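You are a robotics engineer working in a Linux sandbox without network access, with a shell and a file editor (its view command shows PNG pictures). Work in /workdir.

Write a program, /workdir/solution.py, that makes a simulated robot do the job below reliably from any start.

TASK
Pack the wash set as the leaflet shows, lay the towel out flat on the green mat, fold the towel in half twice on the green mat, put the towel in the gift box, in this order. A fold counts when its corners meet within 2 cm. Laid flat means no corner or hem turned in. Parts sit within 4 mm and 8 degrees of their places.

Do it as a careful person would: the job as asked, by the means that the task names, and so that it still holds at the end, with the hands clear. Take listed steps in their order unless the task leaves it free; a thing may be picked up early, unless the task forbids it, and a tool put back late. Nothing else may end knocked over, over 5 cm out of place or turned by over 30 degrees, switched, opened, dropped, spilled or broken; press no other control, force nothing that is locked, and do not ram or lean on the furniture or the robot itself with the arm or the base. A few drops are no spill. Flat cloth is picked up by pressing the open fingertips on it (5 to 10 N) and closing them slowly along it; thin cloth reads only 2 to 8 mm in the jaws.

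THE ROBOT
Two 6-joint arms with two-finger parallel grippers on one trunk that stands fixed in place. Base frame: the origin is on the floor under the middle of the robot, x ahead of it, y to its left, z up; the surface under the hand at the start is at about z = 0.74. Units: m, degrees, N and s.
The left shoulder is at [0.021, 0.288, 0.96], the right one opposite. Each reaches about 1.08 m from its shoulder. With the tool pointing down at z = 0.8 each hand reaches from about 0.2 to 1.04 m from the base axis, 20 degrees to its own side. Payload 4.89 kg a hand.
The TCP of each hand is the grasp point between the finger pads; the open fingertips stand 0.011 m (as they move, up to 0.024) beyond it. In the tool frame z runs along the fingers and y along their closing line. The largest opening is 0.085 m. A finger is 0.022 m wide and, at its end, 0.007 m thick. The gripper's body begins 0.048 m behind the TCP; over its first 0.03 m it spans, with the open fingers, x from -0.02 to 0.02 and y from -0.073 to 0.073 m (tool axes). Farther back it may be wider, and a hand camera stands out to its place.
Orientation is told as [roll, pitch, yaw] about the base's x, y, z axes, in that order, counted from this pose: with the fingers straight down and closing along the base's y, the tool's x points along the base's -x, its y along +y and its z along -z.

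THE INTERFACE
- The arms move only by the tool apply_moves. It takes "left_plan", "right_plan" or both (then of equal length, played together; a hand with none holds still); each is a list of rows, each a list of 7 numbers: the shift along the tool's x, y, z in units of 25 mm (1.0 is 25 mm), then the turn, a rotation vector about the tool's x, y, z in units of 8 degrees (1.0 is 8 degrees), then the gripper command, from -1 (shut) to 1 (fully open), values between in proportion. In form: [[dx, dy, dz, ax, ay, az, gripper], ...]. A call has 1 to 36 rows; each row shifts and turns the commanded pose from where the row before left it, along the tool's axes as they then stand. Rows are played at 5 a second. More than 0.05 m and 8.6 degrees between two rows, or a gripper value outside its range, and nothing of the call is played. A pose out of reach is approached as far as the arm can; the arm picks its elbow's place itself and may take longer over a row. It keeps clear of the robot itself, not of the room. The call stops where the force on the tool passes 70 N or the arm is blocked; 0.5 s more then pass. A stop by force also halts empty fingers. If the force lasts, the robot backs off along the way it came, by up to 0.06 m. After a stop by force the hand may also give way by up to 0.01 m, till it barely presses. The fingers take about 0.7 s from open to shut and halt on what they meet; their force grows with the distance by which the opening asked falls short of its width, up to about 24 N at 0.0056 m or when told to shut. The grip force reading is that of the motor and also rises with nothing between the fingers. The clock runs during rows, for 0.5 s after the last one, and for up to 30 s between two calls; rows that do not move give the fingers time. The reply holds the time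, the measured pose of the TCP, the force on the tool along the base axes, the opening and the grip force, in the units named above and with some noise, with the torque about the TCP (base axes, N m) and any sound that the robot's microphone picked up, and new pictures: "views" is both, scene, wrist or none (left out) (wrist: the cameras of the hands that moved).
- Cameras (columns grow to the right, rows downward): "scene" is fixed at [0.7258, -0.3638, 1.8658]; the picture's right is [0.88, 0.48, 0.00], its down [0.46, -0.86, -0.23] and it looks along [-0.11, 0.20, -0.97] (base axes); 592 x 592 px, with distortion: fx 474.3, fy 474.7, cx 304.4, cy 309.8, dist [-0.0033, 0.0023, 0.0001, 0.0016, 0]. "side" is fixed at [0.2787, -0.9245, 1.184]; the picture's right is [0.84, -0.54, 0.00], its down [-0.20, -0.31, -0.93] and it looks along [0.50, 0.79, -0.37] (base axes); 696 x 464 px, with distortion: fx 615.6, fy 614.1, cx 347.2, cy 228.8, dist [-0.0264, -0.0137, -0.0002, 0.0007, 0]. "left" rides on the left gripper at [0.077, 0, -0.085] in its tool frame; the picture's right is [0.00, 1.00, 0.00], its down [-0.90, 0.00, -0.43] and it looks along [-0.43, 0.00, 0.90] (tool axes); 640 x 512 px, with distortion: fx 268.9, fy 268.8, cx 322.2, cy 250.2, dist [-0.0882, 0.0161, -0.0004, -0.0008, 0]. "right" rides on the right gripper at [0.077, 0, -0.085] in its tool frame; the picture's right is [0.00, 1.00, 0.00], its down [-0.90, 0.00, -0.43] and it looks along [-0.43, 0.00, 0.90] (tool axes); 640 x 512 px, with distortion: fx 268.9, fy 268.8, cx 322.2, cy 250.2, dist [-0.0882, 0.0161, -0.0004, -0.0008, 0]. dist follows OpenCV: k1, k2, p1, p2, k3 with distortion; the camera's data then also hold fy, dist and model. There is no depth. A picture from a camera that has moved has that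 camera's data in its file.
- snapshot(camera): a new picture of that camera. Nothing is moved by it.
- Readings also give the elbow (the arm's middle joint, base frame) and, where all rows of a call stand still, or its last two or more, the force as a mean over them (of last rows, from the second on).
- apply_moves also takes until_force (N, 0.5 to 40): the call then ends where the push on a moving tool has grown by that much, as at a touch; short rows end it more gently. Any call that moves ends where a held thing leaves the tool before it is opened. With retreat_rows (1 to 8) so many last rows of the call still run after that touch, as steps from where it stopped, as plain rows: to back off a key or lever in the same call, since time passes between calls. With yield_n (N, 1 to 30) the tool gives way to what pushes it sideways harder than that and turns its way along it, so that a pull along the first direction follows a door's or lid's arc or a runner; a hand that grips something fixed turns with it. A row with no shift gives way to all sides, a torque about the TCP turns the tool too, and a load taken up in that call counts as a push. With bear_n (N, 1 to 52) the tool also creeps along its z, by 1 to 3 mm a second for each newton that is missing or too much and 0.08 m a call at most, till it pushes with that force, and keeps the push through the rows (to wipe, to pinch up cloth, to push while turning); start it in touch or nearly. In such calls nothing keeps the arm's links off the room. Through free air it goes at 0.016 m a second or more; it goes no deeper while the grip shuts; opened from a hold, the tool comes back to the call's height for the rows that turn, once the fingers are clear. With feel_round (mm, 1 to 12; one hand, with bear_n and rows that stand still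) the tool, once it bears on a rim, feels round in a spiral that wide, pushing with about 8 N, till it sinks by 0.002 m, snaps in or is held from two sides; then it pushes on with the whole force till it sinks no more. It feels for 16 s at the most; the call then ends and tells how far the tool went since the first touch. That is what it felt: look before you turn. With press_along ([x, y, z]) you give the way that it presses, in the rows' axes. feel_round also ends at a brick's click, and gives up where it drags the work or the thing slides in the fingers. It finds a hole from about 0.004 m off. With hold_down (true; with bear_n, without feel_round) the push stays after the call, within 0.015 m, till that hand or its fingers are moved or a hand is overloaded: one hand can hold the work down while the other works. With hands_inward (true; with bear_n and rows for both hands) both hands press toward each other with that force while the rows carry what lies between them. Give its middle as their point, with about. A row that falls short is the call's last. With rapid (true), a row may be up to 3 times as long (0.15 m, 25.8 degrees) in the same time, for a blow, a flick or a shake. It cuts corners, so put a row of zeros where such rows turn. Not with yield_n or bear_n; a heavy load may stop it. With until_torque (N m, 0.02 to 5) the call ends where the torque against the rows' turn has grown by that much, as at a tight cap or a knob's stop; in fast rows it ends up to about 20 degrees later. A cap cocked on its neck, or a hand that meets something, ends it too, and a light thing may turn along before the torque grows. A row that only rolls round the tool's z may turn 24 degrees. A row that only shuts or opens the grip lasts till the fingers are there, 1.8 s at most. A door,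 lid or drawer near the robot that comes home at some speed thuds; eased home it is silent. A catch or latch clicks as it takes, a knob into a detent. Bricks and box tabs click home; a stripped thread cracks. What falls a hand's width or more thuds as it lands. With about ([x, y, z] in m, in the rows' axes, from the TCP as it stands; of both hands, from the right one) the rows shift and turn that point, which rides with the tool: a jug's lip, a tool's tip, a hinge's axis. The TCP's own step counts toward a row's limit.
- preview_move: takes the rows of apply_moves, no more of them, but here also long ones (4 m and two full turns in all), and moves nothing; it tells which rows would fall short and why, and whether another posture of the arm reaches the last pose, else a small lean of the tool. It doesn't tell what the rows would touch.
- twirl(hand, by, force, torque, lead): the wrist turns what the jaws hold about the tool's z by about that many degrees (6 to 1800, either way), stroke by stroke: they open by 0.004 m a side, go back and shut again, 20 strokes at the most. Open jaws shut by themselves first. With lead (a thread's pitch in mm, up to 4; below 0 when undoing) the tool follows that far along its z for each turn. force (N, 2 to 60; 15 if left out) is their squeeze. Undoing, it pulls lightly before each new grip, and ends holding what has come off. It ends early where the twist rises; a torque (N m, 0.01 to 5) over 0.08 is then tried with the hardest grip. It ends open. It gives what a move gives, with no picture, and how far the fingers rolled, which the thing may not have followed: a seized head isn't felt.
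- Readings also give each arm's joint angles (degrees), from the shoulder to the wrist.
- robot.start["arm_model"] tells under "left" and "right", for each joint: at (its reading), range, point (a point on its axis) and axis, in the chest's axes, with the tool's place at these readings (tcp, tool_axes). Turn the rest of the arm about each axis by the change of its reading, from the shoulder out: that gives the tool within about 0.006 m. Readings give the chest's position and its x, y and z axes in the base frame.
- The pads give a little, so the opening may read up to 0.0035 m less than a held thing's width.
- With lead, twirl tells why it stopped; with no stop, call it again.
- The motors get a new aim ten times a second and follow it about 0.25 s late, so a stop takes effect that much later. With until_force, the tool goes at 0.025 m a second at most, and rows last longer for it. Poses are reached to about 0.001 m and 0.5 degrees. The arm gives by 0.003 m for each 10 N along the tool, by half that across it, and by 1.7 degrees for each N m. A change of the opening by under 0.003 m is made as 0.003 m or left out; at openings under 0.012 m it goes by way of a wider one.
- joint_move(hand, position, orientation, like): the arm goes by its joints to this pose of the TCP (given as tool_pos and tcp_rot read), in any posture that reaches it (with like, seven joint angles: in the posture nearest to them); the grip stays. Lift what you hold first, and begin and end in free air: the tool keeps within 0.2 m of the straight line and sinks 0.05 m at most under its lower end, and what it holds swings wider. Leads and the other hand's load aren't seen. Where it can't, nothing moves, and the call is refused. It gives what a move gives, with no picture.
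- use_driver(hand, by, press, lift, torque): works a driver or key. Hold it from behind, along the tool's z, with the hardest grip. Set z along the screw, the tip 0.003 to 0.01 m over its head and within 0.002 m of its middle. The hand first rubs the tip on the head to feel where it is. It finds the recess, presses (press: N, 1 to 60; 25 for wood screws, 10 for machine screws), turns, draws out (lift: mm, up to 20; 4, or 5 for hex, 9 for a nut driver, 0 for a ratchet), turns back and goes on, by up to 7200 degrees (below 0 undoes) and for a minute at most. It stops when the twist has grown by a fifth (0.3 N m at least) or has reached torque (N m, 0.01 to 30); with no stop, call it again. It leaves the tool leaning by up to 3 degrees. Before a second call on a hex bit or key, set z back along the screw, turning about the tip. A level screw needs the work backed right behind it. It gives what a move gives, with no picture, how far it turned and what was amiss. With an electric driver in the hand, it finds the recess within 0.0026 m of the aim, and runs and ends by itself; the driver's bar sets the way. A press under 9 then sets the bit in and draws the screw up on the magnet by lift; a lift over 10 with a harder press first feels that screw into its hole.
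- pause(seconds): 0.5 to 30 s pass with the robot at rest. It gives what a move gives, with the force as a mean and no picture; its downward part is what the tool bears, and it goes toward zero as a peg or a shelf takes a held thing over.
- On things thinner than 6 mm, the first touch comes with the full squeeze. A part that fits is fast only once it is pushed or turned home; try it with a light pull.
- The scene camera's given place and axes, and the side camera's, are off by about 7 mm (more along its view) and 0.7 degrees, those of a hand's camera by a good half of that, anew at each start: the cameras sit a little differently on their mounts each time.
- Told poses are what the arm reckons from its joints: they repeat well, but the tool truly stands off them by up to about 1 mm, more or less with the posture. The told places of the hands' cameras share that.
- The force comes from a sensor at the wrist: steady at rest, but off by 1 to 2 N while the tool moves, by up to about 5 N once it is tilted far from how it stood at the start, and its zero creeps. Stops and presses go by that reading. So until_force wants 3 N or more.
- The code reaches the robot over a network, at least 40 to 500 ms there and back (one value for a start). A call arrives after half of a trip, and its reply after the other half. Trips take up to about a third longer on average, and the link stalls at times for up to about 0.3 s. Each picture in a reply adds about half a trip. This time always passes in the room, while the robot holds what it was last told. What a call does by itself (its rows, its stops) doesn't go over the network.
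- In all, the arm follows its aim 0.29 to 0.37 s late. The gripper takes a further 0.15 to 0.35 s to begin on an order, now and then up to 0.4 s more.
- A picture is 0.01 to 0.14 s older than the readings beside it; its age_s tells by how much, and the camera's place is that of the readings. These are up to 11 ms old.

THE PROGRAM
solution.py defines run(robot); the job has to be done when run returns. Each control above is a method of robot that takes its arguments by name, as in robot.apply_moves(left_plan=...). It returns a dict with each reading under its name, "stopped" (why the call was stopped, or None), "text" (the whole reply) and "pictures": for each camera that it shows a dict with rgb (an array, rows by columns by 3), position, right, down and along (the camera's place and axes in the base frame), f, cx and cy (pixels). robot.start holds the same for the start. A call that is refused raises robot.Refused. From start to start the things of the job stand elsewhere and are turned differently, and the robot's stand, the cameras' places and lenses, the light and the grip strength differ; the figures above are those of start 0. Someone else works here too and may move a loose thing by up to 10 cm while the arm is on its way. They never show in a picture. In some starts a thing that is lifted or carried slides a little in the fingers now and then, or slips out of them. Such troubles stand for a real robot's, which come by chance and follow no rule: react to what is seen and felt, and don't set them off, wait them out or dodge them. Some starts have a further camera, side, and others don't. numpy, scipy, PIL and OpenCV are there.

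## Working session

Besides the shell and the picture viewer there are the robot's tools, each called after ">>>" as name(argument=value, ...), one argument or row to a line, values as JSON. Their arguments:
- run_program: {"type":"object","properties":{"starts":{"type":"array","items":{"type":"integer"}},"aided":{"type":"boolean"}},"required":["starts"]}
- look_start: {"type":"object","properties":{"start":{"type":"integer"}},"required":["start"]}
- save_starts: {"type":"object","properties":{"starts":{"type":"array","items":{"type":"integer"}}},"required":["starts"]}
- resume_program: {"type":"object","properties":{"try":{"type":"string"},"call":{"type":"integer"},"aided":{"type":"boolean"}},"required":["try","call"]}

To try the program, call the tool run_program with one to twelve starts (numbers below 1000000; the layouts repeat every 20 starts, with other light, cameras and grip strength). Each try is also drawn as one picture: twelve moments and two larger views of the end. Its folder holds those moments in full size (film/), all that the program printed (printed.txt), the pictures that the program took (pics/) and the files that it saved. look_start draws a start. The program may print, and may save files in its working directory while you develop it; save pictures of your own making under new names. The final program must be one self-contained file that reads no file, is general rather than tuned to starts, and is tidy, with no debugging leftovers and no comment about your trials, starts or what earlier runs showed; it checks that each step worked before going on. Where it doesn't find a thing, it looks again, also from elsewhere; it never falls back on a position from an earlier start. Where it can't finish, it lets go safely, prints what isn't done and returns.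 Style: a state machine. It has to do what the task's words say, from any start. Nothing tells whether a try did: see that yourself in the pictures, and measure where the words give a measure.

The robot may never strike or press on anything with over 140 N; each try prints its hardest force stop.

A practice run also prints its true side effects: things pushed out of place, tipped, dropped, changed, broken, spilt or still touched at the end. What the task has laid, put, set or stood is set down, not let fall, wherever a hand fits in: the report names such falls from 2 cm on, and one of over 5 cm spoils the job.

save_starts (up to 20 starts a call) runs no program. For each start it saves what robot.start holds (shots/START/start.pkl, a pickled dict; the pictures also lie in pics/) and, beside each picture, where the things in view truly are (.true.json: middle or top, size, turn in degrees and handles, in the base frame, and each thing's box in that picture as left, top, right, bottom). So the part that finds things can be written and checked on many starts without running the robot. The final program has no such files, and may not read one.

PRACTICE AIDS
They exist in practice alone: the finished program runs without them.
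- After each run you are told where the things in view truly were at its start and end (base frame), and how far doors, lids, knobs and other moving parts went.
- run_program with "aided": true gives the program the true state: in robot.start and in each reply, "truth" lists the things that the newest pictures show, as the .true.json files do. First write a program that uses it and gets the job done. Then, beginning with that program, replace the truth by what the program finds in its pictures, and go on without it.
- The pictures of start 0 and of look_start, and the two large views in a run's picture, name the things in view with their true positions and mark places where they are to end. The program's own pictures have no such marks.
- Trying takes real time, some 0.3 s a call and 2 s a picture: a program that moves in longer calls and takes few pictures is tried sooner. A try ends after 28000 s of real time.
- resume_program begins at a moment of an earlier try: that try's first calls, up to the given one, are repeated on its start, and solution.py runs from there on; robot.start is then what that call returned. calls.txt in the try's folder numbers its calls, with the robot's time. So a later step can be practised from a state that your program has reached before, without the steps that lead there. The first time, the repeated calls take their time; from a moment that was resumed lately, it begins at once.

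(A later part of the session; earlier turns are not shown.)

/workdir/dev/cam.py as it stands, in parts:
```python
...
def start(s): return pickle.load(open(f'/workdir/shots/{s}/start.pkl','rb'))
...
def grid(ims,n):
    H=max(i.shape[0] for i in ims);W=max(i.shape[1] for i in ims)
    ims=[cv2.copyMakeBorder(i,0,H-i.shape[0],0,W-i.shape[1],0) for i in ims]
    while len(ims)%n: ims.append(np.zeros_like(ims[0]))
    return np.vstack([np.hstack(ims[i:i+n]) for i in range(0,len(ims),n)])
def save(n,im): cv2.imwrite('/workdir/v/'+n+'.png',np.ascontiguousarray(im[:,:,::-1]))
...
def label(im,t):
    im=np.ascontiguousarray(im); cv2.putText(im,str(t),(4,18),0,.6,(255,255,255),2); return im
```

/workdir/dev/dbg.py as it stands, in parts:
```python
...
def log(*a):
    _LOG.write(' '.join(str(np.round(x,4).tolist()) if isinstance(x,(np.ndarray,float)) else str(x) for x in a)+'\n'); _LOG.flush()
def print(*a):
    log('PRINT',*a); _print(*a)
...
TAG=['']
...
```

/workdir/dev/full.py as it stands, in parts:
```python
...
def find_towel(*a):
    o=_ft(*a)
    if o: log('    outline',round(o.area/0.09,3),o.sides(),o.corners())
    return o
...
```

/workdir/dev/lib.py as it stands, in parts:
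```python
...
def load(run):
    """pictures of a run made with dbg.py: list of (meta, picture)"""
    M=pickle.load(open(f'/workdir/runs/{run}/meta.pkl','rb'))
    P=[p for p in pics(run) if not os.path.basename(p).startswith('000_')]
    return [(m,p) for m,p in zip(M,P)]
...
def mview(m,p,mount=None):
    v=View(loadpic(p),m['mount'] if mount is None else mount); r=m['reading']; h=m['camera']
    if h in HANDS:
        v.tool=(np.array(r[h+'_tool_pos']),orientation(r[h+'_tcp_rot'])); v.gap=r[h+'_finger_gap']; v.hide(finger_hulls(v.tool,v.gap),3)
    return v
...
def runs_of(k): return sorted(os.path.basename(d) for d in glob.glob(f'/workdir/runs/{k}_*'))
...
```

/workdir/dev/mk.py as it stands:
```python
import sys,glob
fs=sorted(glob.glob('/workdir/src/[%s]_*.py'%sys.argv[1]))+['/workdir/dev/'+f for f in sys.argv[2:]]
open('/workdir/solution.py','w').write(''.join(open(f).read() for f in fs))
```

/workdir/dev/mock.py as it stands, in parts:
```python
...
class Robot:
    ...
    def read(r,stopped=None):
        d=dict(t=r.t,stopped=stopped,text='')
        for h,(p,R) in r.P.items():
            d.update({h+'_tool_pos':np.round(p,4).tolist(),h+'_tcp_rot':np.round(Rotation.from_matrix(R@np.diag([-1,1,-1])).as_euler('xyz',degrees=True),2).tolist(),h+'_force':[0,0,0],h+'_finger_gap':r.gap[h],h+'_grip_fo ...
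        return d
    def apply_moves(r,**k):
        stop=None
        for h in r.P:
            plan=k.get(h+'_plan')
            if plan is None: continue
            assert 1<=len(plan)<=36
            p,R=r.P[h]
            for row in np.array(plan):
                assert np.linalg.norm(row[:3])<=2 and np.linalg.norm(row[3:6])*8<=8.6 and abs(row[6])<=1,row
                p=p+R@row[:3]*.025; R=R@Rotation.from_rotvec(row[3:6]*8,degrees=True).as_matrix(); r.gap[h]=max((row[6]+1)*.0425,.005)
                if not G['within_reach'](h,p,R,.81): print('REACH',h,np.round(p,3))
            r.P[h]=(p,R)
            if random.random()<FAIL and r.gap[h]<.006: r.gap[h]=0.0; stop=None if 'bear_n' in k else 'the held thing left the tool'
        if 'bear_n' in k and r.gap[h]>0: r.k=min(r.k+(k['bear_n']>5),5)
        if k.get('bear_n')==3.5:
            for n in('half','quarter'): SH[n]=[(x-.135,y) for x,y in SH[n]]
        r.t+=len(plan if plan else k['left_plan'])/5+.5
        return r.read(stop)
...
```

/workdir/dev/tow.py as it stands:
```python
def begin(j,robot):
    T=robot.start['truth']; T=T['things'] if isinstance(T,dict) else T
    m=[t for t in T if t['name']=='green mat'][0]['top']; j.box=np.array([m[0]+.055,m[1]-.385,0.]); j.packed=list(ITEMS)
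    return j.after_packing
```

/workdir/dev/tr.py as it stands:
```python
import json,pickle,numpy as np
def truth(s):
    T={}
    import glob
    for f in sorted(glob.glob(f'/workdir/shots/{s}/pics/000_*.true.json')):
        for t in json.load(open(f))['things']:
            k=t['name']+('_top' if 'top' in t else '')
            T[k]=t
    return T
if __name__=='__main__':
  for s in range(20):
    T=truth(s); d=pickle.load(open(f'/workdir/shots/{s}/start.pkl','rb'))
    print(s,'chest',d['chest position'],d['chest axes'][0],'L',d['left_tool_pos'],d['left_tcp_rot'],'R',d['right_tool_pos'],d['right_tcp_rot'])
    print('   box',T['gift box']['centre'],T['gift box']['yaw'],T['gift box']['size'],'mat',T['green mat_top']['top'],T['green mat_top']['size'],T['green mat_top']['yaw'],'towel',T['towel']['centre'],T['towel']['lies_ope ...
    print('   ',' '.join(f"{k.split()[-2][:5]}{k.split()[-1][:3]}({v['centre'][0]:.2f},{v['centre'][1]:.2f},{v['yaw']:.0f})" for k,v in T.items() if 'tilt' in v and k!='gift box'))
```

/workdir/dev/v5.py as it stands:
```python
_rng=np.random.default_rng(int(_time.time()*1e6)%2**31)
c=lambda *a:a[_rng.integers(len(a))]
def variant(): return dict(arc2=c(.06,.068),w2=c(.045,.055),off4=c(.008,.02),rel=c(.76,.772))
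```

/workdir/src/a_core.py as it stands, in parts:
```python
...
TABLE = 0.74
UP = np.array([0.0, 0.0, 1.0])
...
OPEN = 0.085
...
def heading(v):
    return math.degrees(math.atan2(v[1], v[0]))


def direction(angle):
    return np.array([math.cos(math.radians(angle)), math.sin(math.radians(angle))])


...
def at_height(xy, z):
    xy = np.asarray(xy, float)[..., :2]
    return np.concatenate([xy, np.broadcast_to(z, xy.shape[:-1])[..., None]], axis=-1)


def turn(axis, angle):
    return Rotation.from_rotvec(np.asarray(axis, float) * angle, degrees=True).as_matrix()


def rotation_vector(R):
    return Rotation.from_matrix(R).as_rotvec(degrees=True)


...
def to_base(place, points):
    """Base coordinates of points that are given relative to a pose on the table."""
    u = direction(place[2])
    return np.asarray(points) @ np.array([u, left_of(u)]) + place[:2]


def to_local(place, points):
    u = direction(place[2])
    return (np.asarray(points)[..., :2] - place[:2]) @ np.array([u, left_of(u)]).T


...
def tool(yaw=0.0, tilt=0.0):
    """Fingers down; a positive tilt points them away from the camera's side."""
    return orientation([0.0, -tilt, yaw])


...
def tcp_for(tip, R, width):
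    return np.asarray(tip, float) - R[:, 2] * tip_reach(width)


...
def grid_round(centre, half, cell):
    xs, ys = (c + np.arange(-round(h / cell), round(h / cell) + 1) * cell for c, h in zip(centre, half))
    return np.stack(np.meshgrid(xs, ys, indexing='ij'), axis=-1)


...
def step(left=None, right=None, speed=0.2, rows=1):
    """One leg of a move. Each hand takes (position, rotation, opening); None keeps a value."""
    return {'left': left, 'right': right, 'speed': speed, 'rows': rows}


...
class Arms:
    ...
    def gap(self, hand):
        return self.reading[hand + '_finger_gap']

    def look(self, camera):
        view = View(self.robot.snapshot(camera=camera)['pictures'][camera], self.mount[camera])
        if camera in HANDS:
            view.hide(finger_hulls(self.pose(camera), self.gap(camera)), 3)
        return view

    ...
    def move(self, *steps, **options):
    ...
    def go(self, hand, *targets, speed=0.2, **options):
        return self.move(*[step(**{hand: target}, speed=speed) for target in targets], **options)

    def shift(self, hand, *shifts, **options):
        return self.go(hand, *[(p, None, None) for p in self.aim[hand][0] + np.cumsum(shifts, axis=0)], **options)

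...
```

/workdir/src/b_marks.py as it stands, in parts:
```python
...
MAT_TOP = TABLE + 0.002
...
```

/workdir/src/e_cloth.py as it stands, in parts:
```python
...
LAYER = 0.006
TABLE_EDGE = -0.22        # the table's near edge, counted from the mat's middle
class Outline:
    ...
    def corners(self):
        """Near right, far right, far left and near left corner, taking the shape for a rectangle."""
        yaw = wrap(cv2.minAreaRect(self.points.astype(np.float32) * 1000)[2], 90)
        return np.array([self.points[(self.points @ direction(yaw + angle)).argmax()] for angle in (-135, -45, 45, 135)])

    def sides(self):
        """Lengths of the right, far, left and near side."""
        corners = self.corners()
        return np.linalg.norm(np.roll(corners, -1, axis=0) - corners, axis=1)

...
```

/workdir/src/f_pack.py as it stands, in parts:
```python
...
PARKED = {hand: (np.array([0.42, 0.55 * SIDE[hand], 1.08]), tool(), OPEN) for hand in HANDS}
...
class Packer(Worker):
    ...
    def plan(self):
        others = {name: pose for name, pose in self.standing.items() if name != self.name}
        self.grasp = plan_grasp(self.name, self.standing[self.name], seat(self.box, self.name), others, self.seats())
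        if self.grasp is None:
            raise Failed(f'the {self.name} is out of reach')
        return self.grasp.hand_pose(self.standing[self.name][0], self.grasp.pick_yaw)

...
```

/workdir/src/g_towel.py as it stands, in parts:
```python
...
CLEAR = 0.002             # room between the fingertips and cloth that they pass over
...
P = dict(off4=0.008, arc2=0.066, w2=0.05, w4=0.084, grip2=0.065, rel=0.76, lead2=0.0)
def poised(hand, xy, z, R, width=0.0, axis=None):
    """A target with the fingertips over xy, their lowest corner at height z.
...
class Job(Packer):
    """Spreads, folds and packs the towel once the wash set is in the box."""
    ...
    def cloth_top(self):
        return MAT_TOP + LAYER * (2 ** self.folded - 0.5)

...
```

View /workdir/v/a.png

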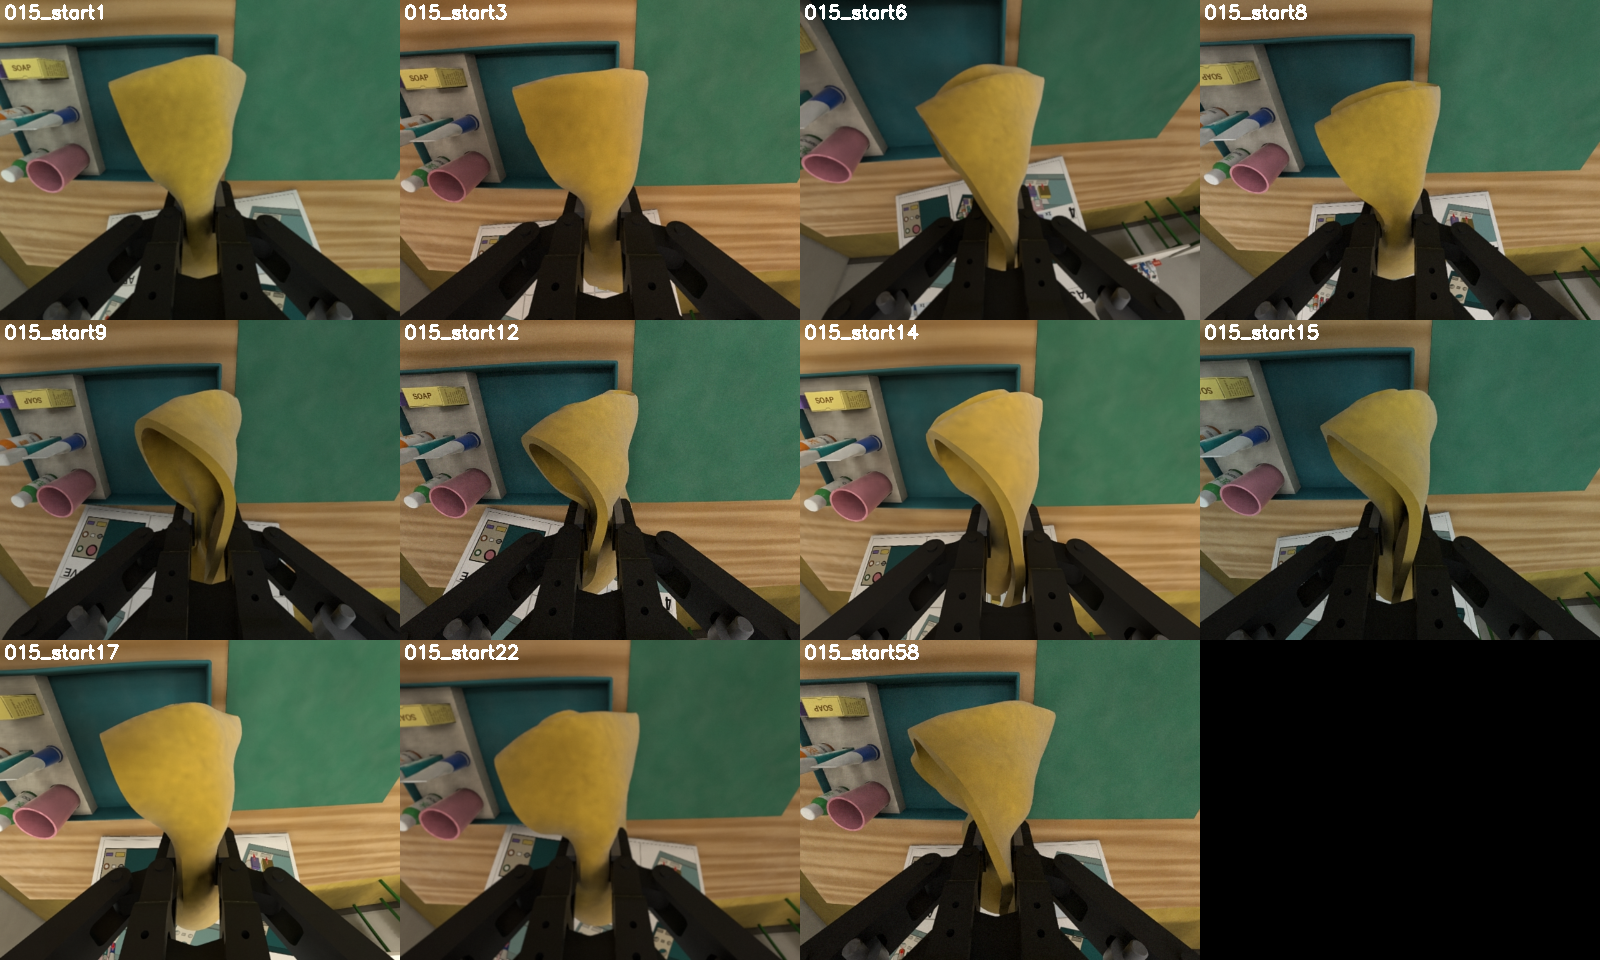

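```bash
cd /workdir; grep -A4 "STATE draw_near" runs/015_start17/log.txt | cut -c1-330 | head -6; cat > dev/t24.py <<'EOF'
from lib import *
for r in sorted(runs_of('015')+runs_of('014')+runs_of('013'),key=lambda r:int(r.split('start')[1])%20):
    s=int(r.split('start')[1]); mat=np.array([*truth(s%20)['green mat_top']['top'][:2],0]); L=[(m,p) for m,p in load(r) if m['camera']=='left' and m['tag'] in('Tdraw_near','Tspread') and m['reading']['left_tool_pos'][2]>1]
    if not L: continue
    v=mview(*L[-1]); out=[]
    for y in (-.12,.2):
        g=to_base(mat,grid_round((-.22,y),(.015,.03),.0005)); im=v.plan(v.rgb.astype(np.float32),g,TABLE).mean(1); d=np.linalg.norm(gaussian_filter1d(im,2,axis=0,order=1),axis=1); out.append(round((g[d.argmax(),0,0]-mat[0])*1000,1))
    print(s,*out,end=' | ')
EOF
cd dev; python3 t24.py
```

```text
STATE draw_near soap
  [draw_near] t=374.5/698 l p=[0.8484, 0.2956, 0.7797] r=[-0.3, 0.0, -0.1] F=[-0.3, 1.3, 0.5] gap=0.0 gf=22.3 r p=[0.85, 0.0937, 0.7826] r=[5.7, -8.5, -0.3] F=[-0.4, 0.0, 1.1] gap=0.0 gf=22.5 
  [draw_near] t=379.0/712 l p=[0.7068, 0.3053, 0.7726] r=[-0.3, -0.2, 0.0] F=[1.0, 1.1, 3.3] gap=0.0 gf=21.6 r p=[0.7073, 0.1051, 0.7675] r=[5.7, -8.5, -0.4] F=[3.3, -0.2, 6.0] gap=0.0 gf=22.2 
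  [draw_near] t=380.5/717 l p=[0.7067, 0.3053, 0.841] r=[-0.3, -0.1, -0.1] F=[-0.4, 1.1, 0.0] gap=0.0 gf=21.5 r p=[0.7059, 0.1059, 0.8343] r=[5.6, -8.3, -0.3] F=[-0.4, 0.6, 0.6] gap=0.0 gf=22.3 
STATE judge_towel soap
--
20 -221.5 -221.5 | 0 -227.0 -226.0 | 1 -219.5 -219.0 | 1 -219.5 -234.0 | 22 -219.0 -219.0 | 22 -219.5 -219.0 | 2 -232.0 -233.5 | 3 -220.5 -220.5 | 3 -221.0 -220.0 | 4 -232.0 -233.0 | 5 -222.0 -223.5 | 6 -221.5 -221.5 | 6 -221.5 -221.0 | 7 -234.0 -221.0 | 8 -235.0 -235.0 | 8 -235.0 -235.0 | 9 -224.0 -223.0 | 9 -225.5 -224.5 | 10 -225.5 -224.5 | 11 -235.0 -235.0 | 12 -219.5 -223.0 | 12 -222.0 -223.0 | 13 -230.5 -227.5 | 14 -216.5 -215.5 | 14 -219.5 -216.5 | 15 -206.0 -235.0 | 15 -206.0 -235.0 | 16 -218.0 -234.0 | 17 -223.0 -223.5 | 17 -226.5 -226.5 | 58 -220.0 -220.0 | 18 -221.5 -221.0 | 19 -220.0 -220.0 | 
```

```bash
cd /workdir; cat > dev/t24.py <<'EOF'
from lib import *
rows=[];done=set()
for r in sorted(runs_of('015')+runs_of('014')+runs_of('013'),key=lambda r:int(r.split('start')[1])%20):
    s=int(r.split('start')[1]); mat=np.array([*truth(s%20)['green mat_top']['top'][:2],0]); L=[(m,p) for m,p in load(r) if m['camera']=='left' and m['tag'] in('Tdraw_near','Tspread') and m['reading']['left_tool_pos'][2]>1]
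    if not L or s%20 in done: continue
    done.add(s%20); v=mview(*L[-1])
    g=to_base(mat,grid_round((-.24,0),(.08,.3),.0015))[::-1,::-1]; im=np.ascontiguousarray(v.plan(v.rgb,g,TABLE)); im[40,::8]=(255,0,0); rows.append(label(im,f'{s} {mat[0]}'))
save('a',grid(rows,3))
EOF
cd dev; python3 t24.py
```

```text
(no output)
```

View /workdir/v/a.png

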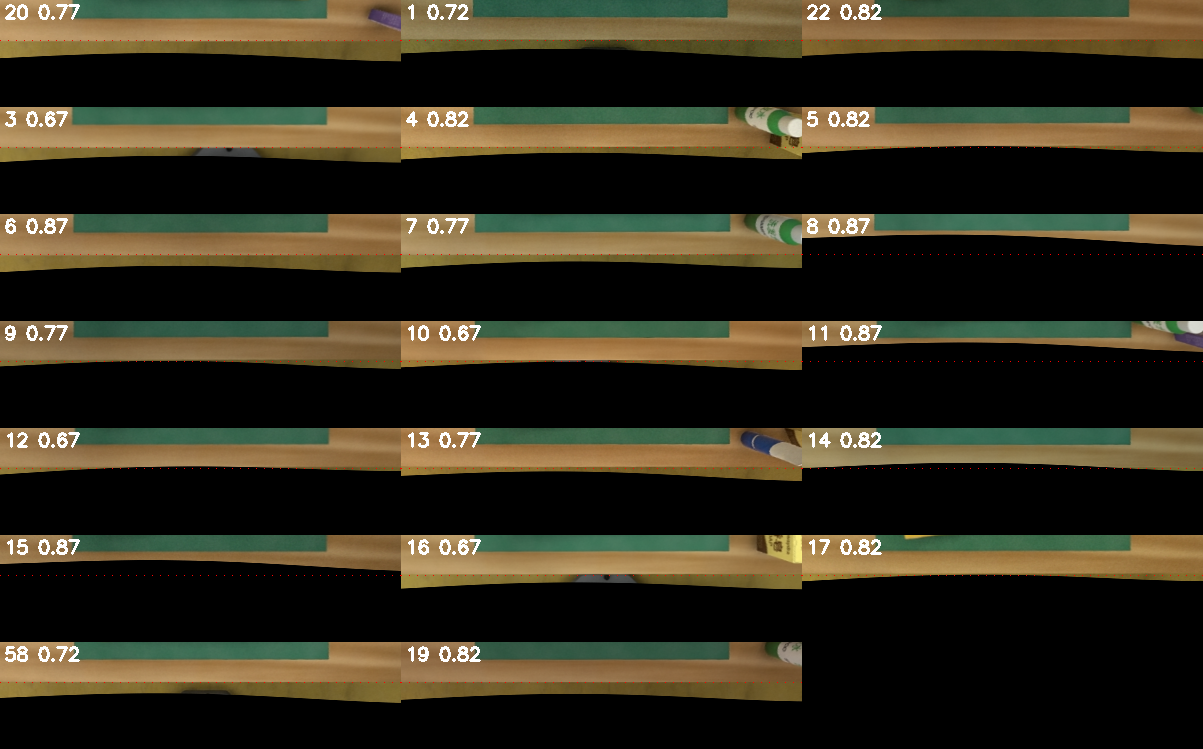

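```bash
cd /workdir; cat > dev/e7.py <<'EOF'
_rng=np.random.default_rng(int(_time.time()*1e6)%2**31)
c=lambda *a:a[_rng.integers(len(a))]
def variant(): return dict(arc2=.06,w2=.045,lead2=-.007,V=c(-90,-90,180,0))
def probe(s,name,cams=('scene',)):
    t=TAG[0]; TAG[0]=t+':'+name
    for k in cams: s.arms.look(k)
    TAG[0]=t
def lookp(s,tag):
    TAG[0]='T'+tag; A=s.arms
    A.move(step(left=poised('left',to_base(s.mat,(-.11,-.03)),1.0,tool(),OPEN),right=(at_height(to_base(s.mat,(-.24,-.4)),1.0),tool(0),OPEN),speed=.24))
    s.towel=find_towel(A.look('left'),s.mat,s.cloth_top(),s.box)
def slide(s,spin,goal):
    A=s.arms; nr,fr,fl,nl=s.towel.corners(); mid=s.towel.middle; yaw=heading(fr+fl-nr-nl); y0=yaw-spin-(90 if spin==180 else 0)*0
    y0=yaw+{-90:90,180:-180,0:0}[spin]; w=.075
    A.go('left',poised('left',mid,.82,tool(y0/2),w),poised('left',mid,.81,tool(y0),w),speed=.24)
    A.go('left',poised('left',mid,MAT_TOP+4*LAYER+CLEAR,tool(y0),w),speed=.08)
    z=A.aim['left'][0][2]; k=2 if spin else 1
    A.move(step(left=(None,None,None),rows=5),*[step(left=(at_height(mid+(goal-mid)*(i+1)/k,z),tool(y0+(s.mat[2]-y0)*(i+1)/k),None),speed=.05,rows=int(abs(spin)/14)+1) for i in range(k)],step(left=(None,None,None)),bear_n=P['press'])
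    A.shift('left',.06*UP,speed=.1)
def clampose(frame,x,y,z,tilt,w):
    "lower fingertip's inner edge at (x,y,z) of a frame"
    R=turn(UP,frame[2])@turn((0,-1,0),tilt)@tool(-90); up=R[:,1]*np.sign(R[:,1]@at_height(direction(frame[2]),1.0))
    return tcp_for(at_height(to_base(frame,(x,y)),z)+up*w/2,R,w),R,w
def trial(s,spin,inbox):
    A=s.arms; over=c(.032,.042); th=c(45,60); rt=45; rz=c(.762,.772); P['press']=c(3,5)
    name=f'trial V{P["V"]} over{over} th{th} rz{rz}'; log('STATE',name,P['press'])
    nr,fr,fl,nl=s.towel.corners(); sd=s.towel.sides(); length=(sd[1]+sd[3])/2 if spin==-90 else (sd[0]+sd[2])/2; TAG[0]='Tslide'
    slide(s,spin,to_base(s.mat,(TABLE_EDGE-over+length/2,-.06)))
    lookp(s,'slid'); nr,fr,fl,nl=s.towel.corners(); y=to_local(s.mat,s.towel.middle)[1]; log('   slid',to_local(s.mat,(fr+fl)/2)[0]-length-TABLE_EDGE,y,heading(fl-fr)-90)
    TAG[0]='Tgrip'; x=TABLE_EDGE-.005; z0=.728-(over-.005)*.577; E=lambda *a:clampose(s.mat,*a)
    A.move(step(left=PARKED['left'],right=E(x-.07,y,.85,45,OPEN),speed=.24))
    A.go('right',E(x-.07,y,z0,60,OPEN),speed=.15)
    A.go('right',E(x,y,z0,60,OPEN),speed=.025,until_force=6)
    probe(s,'under',('right',))
    A.move(step(right=E(x,y,.744,th,OPEN),speed=.03),*[step(right=E(x,y,.744,th,w),rows=4) for w in (.06,.035,.012)],step(right=(None,None,0.0),rows=4))
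    probe(s,'shut',('right',)); log('   clamp',A.gap('right'))
    A.go('right',*[E(x+dx,y,z,t,.012)[:2]+(0.0,) for dx,z,t in ((.015,.785,th),(.05,.83,rt),(.09,.87,rt),(.1,.92,rt))],speed=.1)
    fr_=np.array([*to_base(s.box,(0,.062)),s.box[2]]) if inbox else np.array([*to_base(s.mat,(-.07,-.06)),s.mat[2]])
    B=lambda x,z,w=.012:clampose(fr_,x,0,z,rt,w)
    A.go('right',B(.045,.92)[:2]+(0.0,),speed=.12); probe(s,'hang',('right','scene'))
    A.go('right',*[B(x,z)[:2]+(0.0,) for x,z in ((.045,.865),(.015,.825),(-.02,.79),(-.05,rz))],speed=.08)
    probe(s,'laid',('right',))
    A.move(step(right=B(-.05,rz,.035),rows=4),step(right=B(-.05,rz,.035),rows=3),step(right=B(-.085,rz+.03,.035),speed=.05),step(right=B(-.09,.87,.035),speed=.12))
    if inbox:
        A.go('right',poised('right',to_base(s.box,(.01,.07)),.98,tool(),OPEN)); TAG[0]='T'+name+' box'; A.look('right')
    else: lookp(s,name)
def take_packet(s):
    for i in range(3): trial(s,P['V'] if i==0 else 0,i==2)
Job.take_packet=take_packet
EOF
python3 dev/mk.py a-g dbg.py full.py tow.py e7.py; sed -i "s/r.k=min(r.k+(k\['bear_n'\]>5),5)/r.k=min(r.k+(k['bear_n']>6),5)/" dev/mock.py; python3 dev/mock.py 6; python3 dev/mock.py 8;  python3 dev/mock.py 3; tail -32 /tmp/mock/log.txt | cut -c1-150 | grep -v -e towel
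```

```text
t 202.50000000000006

t 210.1

t 204.5
  [slide] t=167.2/8 l p=[0.5912, 0.137, 0.8249] r=[0.0, 0.0, 0.02] F=[0, 0, 0] gap=0.075 gf=0 
  [slide] t=168.3/8 l p=[0.5912, 0.1369, 0.7829] r=[0.0, 0.0, 0.01] F=[0, 0, 0] gap=0.075 gf=0 
  [slide] t=172.4/8 l p=[0.4799, 0.1449, 0.7829] r=[0.0, 0.0, 0.03] F=[0, 0, 0] gap=0.075 gf=0 
  [slide] t=173.5/8 l p=[0.4799, 0.1449, 0.8429] r=[0.0, 0.0, 0.03] F=[0, 0, 0] gap=0.075 gf=0 
  [lookp] t=174.8/8 l p=[0.5601, 0.175, 1.0112] r=[0.0, 0.0, -0.0] F=[0, 0, 0] gap=0.085 gf=0 r p=[0.4302, -0.1951, 1.0] r=[0.0, 0.0, -0.0] F=[0, 0, 0
  look 31 left Tslid
    outline 0.247 [0.1443, 0.1493, 0.1447, 0.1506] [[0.5197, 0.0614], [0.6639, 0.0628], [0.6639, 0.2121], [0.5192, 0.2121]]
   slid 0.0702 -0.068 -0.0035
  [trial] t=177.7/8 l p=[0.42, 0.55, 1.08] r=[0.0, 0.0, -0.0] F=[0, 0, 0] gap=0.085 gf=0 r p=[0.3972, 0.1369, 0.888] r=[45.0, 0.0, -89.98] F=[0, 0, 0]
  [trial] t=179.2/8 r p=[0.3866, 0.1369, 0.749] r=[60.0, 0.0, -89.97] F=[0, 0, 0] gap=0.085 gf=0 
  [trial] t=182.7/8 r p=[0.4567, 0.137, 0.7491] r=[60.0, 0.0, -89.97] F=[0, 0, 0] gap=0.085 gf=0 
  look 32 right Tgrip:under
  [trial] t=187.8/8 r p=[0.4269, 0.1369, 0.7614] r=[60.0, 0.0, -89.98] F=[0, 0, 0] gap=0.005 gf=0 
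  look 33 right Tgrip:shut
   clamp 0.005
  [trial] t=190.9/9 r p=[0.532, 0.137, 0.9416] r=[45.0, 0.0, -89.97] F=[0, 0, 0] gap=0.005 gf=0 
  [trial] t=194.4/9 r p=[0.7569, -0.118, 0.9416] r=[45.0, 0.0, -90.0] F=[0, 0, 0] gap=0.005 gf=0 
  look 34 right Tgrip:hang
  look 35 scene Tgrip:hang
  [trial] t=197.9/9 r p=[0.6619, -0.118, 0.7835] r=[45.0, 0.0, -90.0] F=[0, 0, 0] gap=0.005 gf=0 
  look 36 right Tgrip:laid
  [trial] t=201.6/9 r p=[0.6309, -0.118, 0.8988] r=[45.0, 0.0, -90.0] F=[0, 0, 0] gap=0.035 gf=0 
  [trial] t=204.5/9 r p=[0.735, -0.11, 0.9912] r=[0.0, 0.0, -0.0] F=[0, 0, 0] gap=0.085 gf=0 
  look 37 right Ttrial V-90 over0.042 th60 rz0.762 box
PRINT 
```

```bash
cd /workdir; python3 - <<'EOF'
import pickle
d=pickle.load(open('shots/0/start.pkl','rb'))
for h in('left','right'): print([(j['at'],j['range']) for j in d['arm_model'][h]['joints']] if 'joints' in d['arm_model'][h] else d['arm_model'][h])
EOF
sed -i 's/over=c(.032,.042); th=c(45,60); rt=45; rz=c(.762,.772)/over=c(.032,.042); th=c(40,60); rt,rz=c((45,.777),(35,.765))/; s/B(-.085,rz+.03,.035)/B(-.08,rz+.035,.035)/' dev/e7.py; python3 dev/mk.py a-g dbg.py full.py tow.py e7.py; python3 dev/mock.py 6
```

```text
{'at': [16.31, 15.68, 0.0, 95.35, 111.09, 89.98, 16.27], 'range': [[-170.0, 170.0], [-95.0, 112.0], [0.0, 0.0], [2.0, 164.0], [-66.0, 273.0], [-170.0, 170.0], [-175.0, 175.0]], 'point': [[0.06, 0.42, 0.0], [0.0213, 0.2876, 0.0], [0.0213, 0.2876, 0.0], [0.1683, 0.381, 0.4092], [0.5194, 0.2783, 0.2685], [0.4838, 0.1564, 0.2685], [0.5798, 0.1283, 0.1686]], 'axis': [[0.0, 0.0, -1.0], [0.2808, 0.9598, 0.0], [0.0, 0.0, 0.0], [0.2808, 0.9598, 0.0], [-0.2808, -0.9598, 0.0], [0.9598, -0.2808, 0.0011], [-0.0009, 0.0006, 1.0]], 'slides': [False, False, False, False, False, False, False], 'tcp': [0.58, 0.1282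, 0.0266], 'tool_axes': [[-1.0, 0.0006, -0.0009], [0.0006, 1.0, -0.0006], [0.0009, -0.0006, -1.0]]}
{'at': [3.28, -0.36, 0.0, 98.95, 98.58, 89.99, 3.29], 'range': [[-170.0, 170.0], [-95.0, 112.0], [0.0, 0.0], [2.0, 164.0], [-66.0, 273.0], [-170.0, 170.0], [-175.0, 175.0]], 'point': [[0.06, -0.42, 0.0], [0.0521, -0.2822, 0.0], [0.0521, -0.2822, 0.0], [0.0569, -0.4132, 0.425], [0.4439, -0.391, 0.3665], [0.4366, -0.2642, 0.3665], [0.5365, -0.2585, 0.2665]], 'axis': [[0.0, 0.0, 1.0], [-0.0572, 0.9984, 0.0], [0.0, 0.0, 0.0], [-0.0572, 0.9984, 0.0], [0.0572, -0.9984, 0.0], [-0.9984, -0.0572, 0.0001], [-0.0001, 0.0003, -1.0]], 'slides': [False, False, False, False, False, False, False], 'tcp': [0.5365, -0.2584, 0.1244], 'tool_axes': [[-1.0, 0.0002, 0.0001], [0.0002, 1.0, 0.0003], [-0.0001, 0.0003, -1.0]]}

t 202.70000000000005
```

```bash
cd /workdir; cat > dev/ik.py <<'EOF'
from lib import *
M=pickle.load(open('/workdir/shots/0/start.pkl','rb'))['arm_model']
def fk(h,q,pts=False):
    m=M[h]; p=np.array(m['tcp']); R=np.array(m['tool_axes']).T; P=np.array(m['point'])
    for i in (6,5,4,3,1,0):
        Q=turn(m['axis'][i],q[i]-m['at'][i]); c=np.array(m['point'][i]); p=c+Q@(p-c); R=Q@R; P[i:]=c+(P[i:]-c)@Q.T
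    return (p+.96*UP,R)+((P+.96*UP,) if pts else ())
def ik(h,p,R,q0):
    def f(q): a,B=fk(h,q); return np.r_[(a-p)*1000,rotation_vector(B.T@R),1e-3*(q-q0)]
    r=least_squares(f,np.array(q0,float)); return r.x,r.cost
if __name__=='__main__':
    def clampose(x,y,z,tilt,w,yaw=-90):
        R=turn((0,-1,0),tilt)@tool(yaw); up=R[:,1]*np.sign(R[:,1]@[1,0,1]); return tcp_for(np.array([x,y,z])+up*w/2,R,w),R
    for yaw in(-90,90):
      for mx,my in((.67,.205),(.67,.005),(.87,.205),(.87,.005)):
        q=np.array(M['right']['at'])
        for k in (.3,.6,1): q,c=ik('right',*clampose(mx-.295,my-.06,.71,60*k,.085,yaw*k),q)
        print(yaw,mx,my,np.round(q),round(c,2),np.round(fk('right',q,True)[2][4:],2).tolist())
        q,c=ik('right',*clampose(mx+.005,my-.32,.765,40,.01,yaw),q); print('     box',np.round(q),round(c,2),np.round(fk('right',q,True)[2][4:],2).tolist())
    q=np.array(M['left']['at'])
    for y in(-60,-120,-180): q,c=ik('left',np.array([.795,.13,.78]),tool(y),q)
    print(np.round(q))
EOF
cd dev; python3 ik.py
```

```text
-90 0.67 0.205 [ 65.  58.   0. 104. 198. 142. 137.] 0.0 [[0.26, 0.02, 0.81], [0.14, 0.07, 0.81], [0.26, 0.15, 0.82]]
     box [ 20.  43.   0. 113. 195. 103. 106.] 0.0 [[0.48, -0.26, 0.91], [0.43, -0.14, 0.91], [0.57, -0.11, 0.9]]
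-90 0.67 0.005 [ 52.  58.   0. 132. 237. 133. 122.] 0.0 [[0.23, -0.19, 0.8], [0.13, -0.11, 0.8], [0.26, -0.05, 0.82]]
     box [ -4.  39.   0. 127. 206.  88.  87.] 0.0 [[0.42, -0.44, 0.91], [0.43, -0.31, 0.91], [0.57, -0.31, 0.9]]
-90 0.87 0.205 [ 49.  64.  -0.  88. 201. 131. 120.] 0.0 [[0.43, 0.01, 0.8], [0.33, 0.1, 0.8], [0.46, 0.15, 0.82]]
     box [ 14.  57.   0.  80. 176.  99. 101.] 0.0 [[0.66, -0.26, 0.91], [0.63, -0.13, 0.91], [0.77, -0.11, 0.9]]
-90 0.87 0.005 [ 33.  59.   0. 115. 229. 118. 108.] 0.0 [[0.4, -0.19, 0.79], [0.33, -0.09, 0.79], [0.46, -0.05, 0.82]]
     box [ -3.  52.   0.  92. 184.  88.  88.] 0.0 [[0.63, -0.44, 0.91], [0.63, -0.31, 0.91], [0.77, -0.31, 0.9]]
90 0.67 0.205 [ 65.  58.  -0. 104. 198. 142. -43.] 0.0 [[0.26, 0.02, 0.81], [0.14, 0.07, 0.81], [0.26, 0.14, 0.82]]
     box [ 20.  43.  -0. 113. 195. 103. -74.] 0.0 [[0.48, -0.26, 0.91], [0.43, -0.14, 0.91], [0.57, -0.12, 0.9]]
90 0.67 0.005 [ 52.  58.   0. 132. 237. 133. -58.] 0.0 [[0.23, -0.19, 0.8], [0.13, -0.11, 0.8], [0.26, -0.06, 0.82]]
     box [ -4.  39.   0. 127. 206.  88. -93.] 0.0 [[0.42, -0.44, 0.91], [0.43, -0.31, 0.91], [0.57, -0.32, 0.9]]
90 0.87 0.205 [ 49.  64.  -0.  88. 201. 131. -60.] 0.0 [[0.43, 0.01, 0.8], [0.33, 0.1, 0.8], [0.46, 0.14, 0.82]]
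     box [ 14.  57.  -0.  80. 176.  99. -79.] 0.0 [[0.66, -0.26, 0.91], [0.63, -0.13, 0.91], [0.77, -0.12, 0.9]]
90 0.87 0.005 [ 33.  59.  -0. 115. 229. 118. -72.] 0.0 [[0.4, -0.19, 0.79], [0.33, -0.09, 0.79], [0.46, -0.06, 0.82]]
     box [ -3.  52.  -0.  92. 184.  88. -92.] 0.0 [[0.63, -0.44, 0.91], [0.63, -0.31, 0.91], [0.77, -0.32, 0.9]]
[  12.   53.   -0.   67.  120.   90. -168.]
```

```bash
cd /workdir; python3 - <<'EOF'
p='/workdir/dev/e7.py'; s=open(p).read()
s=s.replace("z0=.728-(over-.005)*.577;","ap=max(th,48); z0=.708;")
s=s.replace("E(x-.07,y,z0,60,OPEN)","E(x-.05,y,z0,ap,OPEN)").replace("E(x,y,z0,60,OPEN)","E(x,y,z0,ap,OPEN)").replace("E(x-.07,y,.85,45,OPEN)","E(x-.05,y,.85,45,OPEN)")
s=s.replace("th=c(40,60)","th=c(40,58)")
open(p,'w').write(s)
EOF
python3 dev/mk.py a-g dbg.py full.py tow.py e7.py; python3 dev/mock.py 6
```

```text
t 205.10000000000002
```

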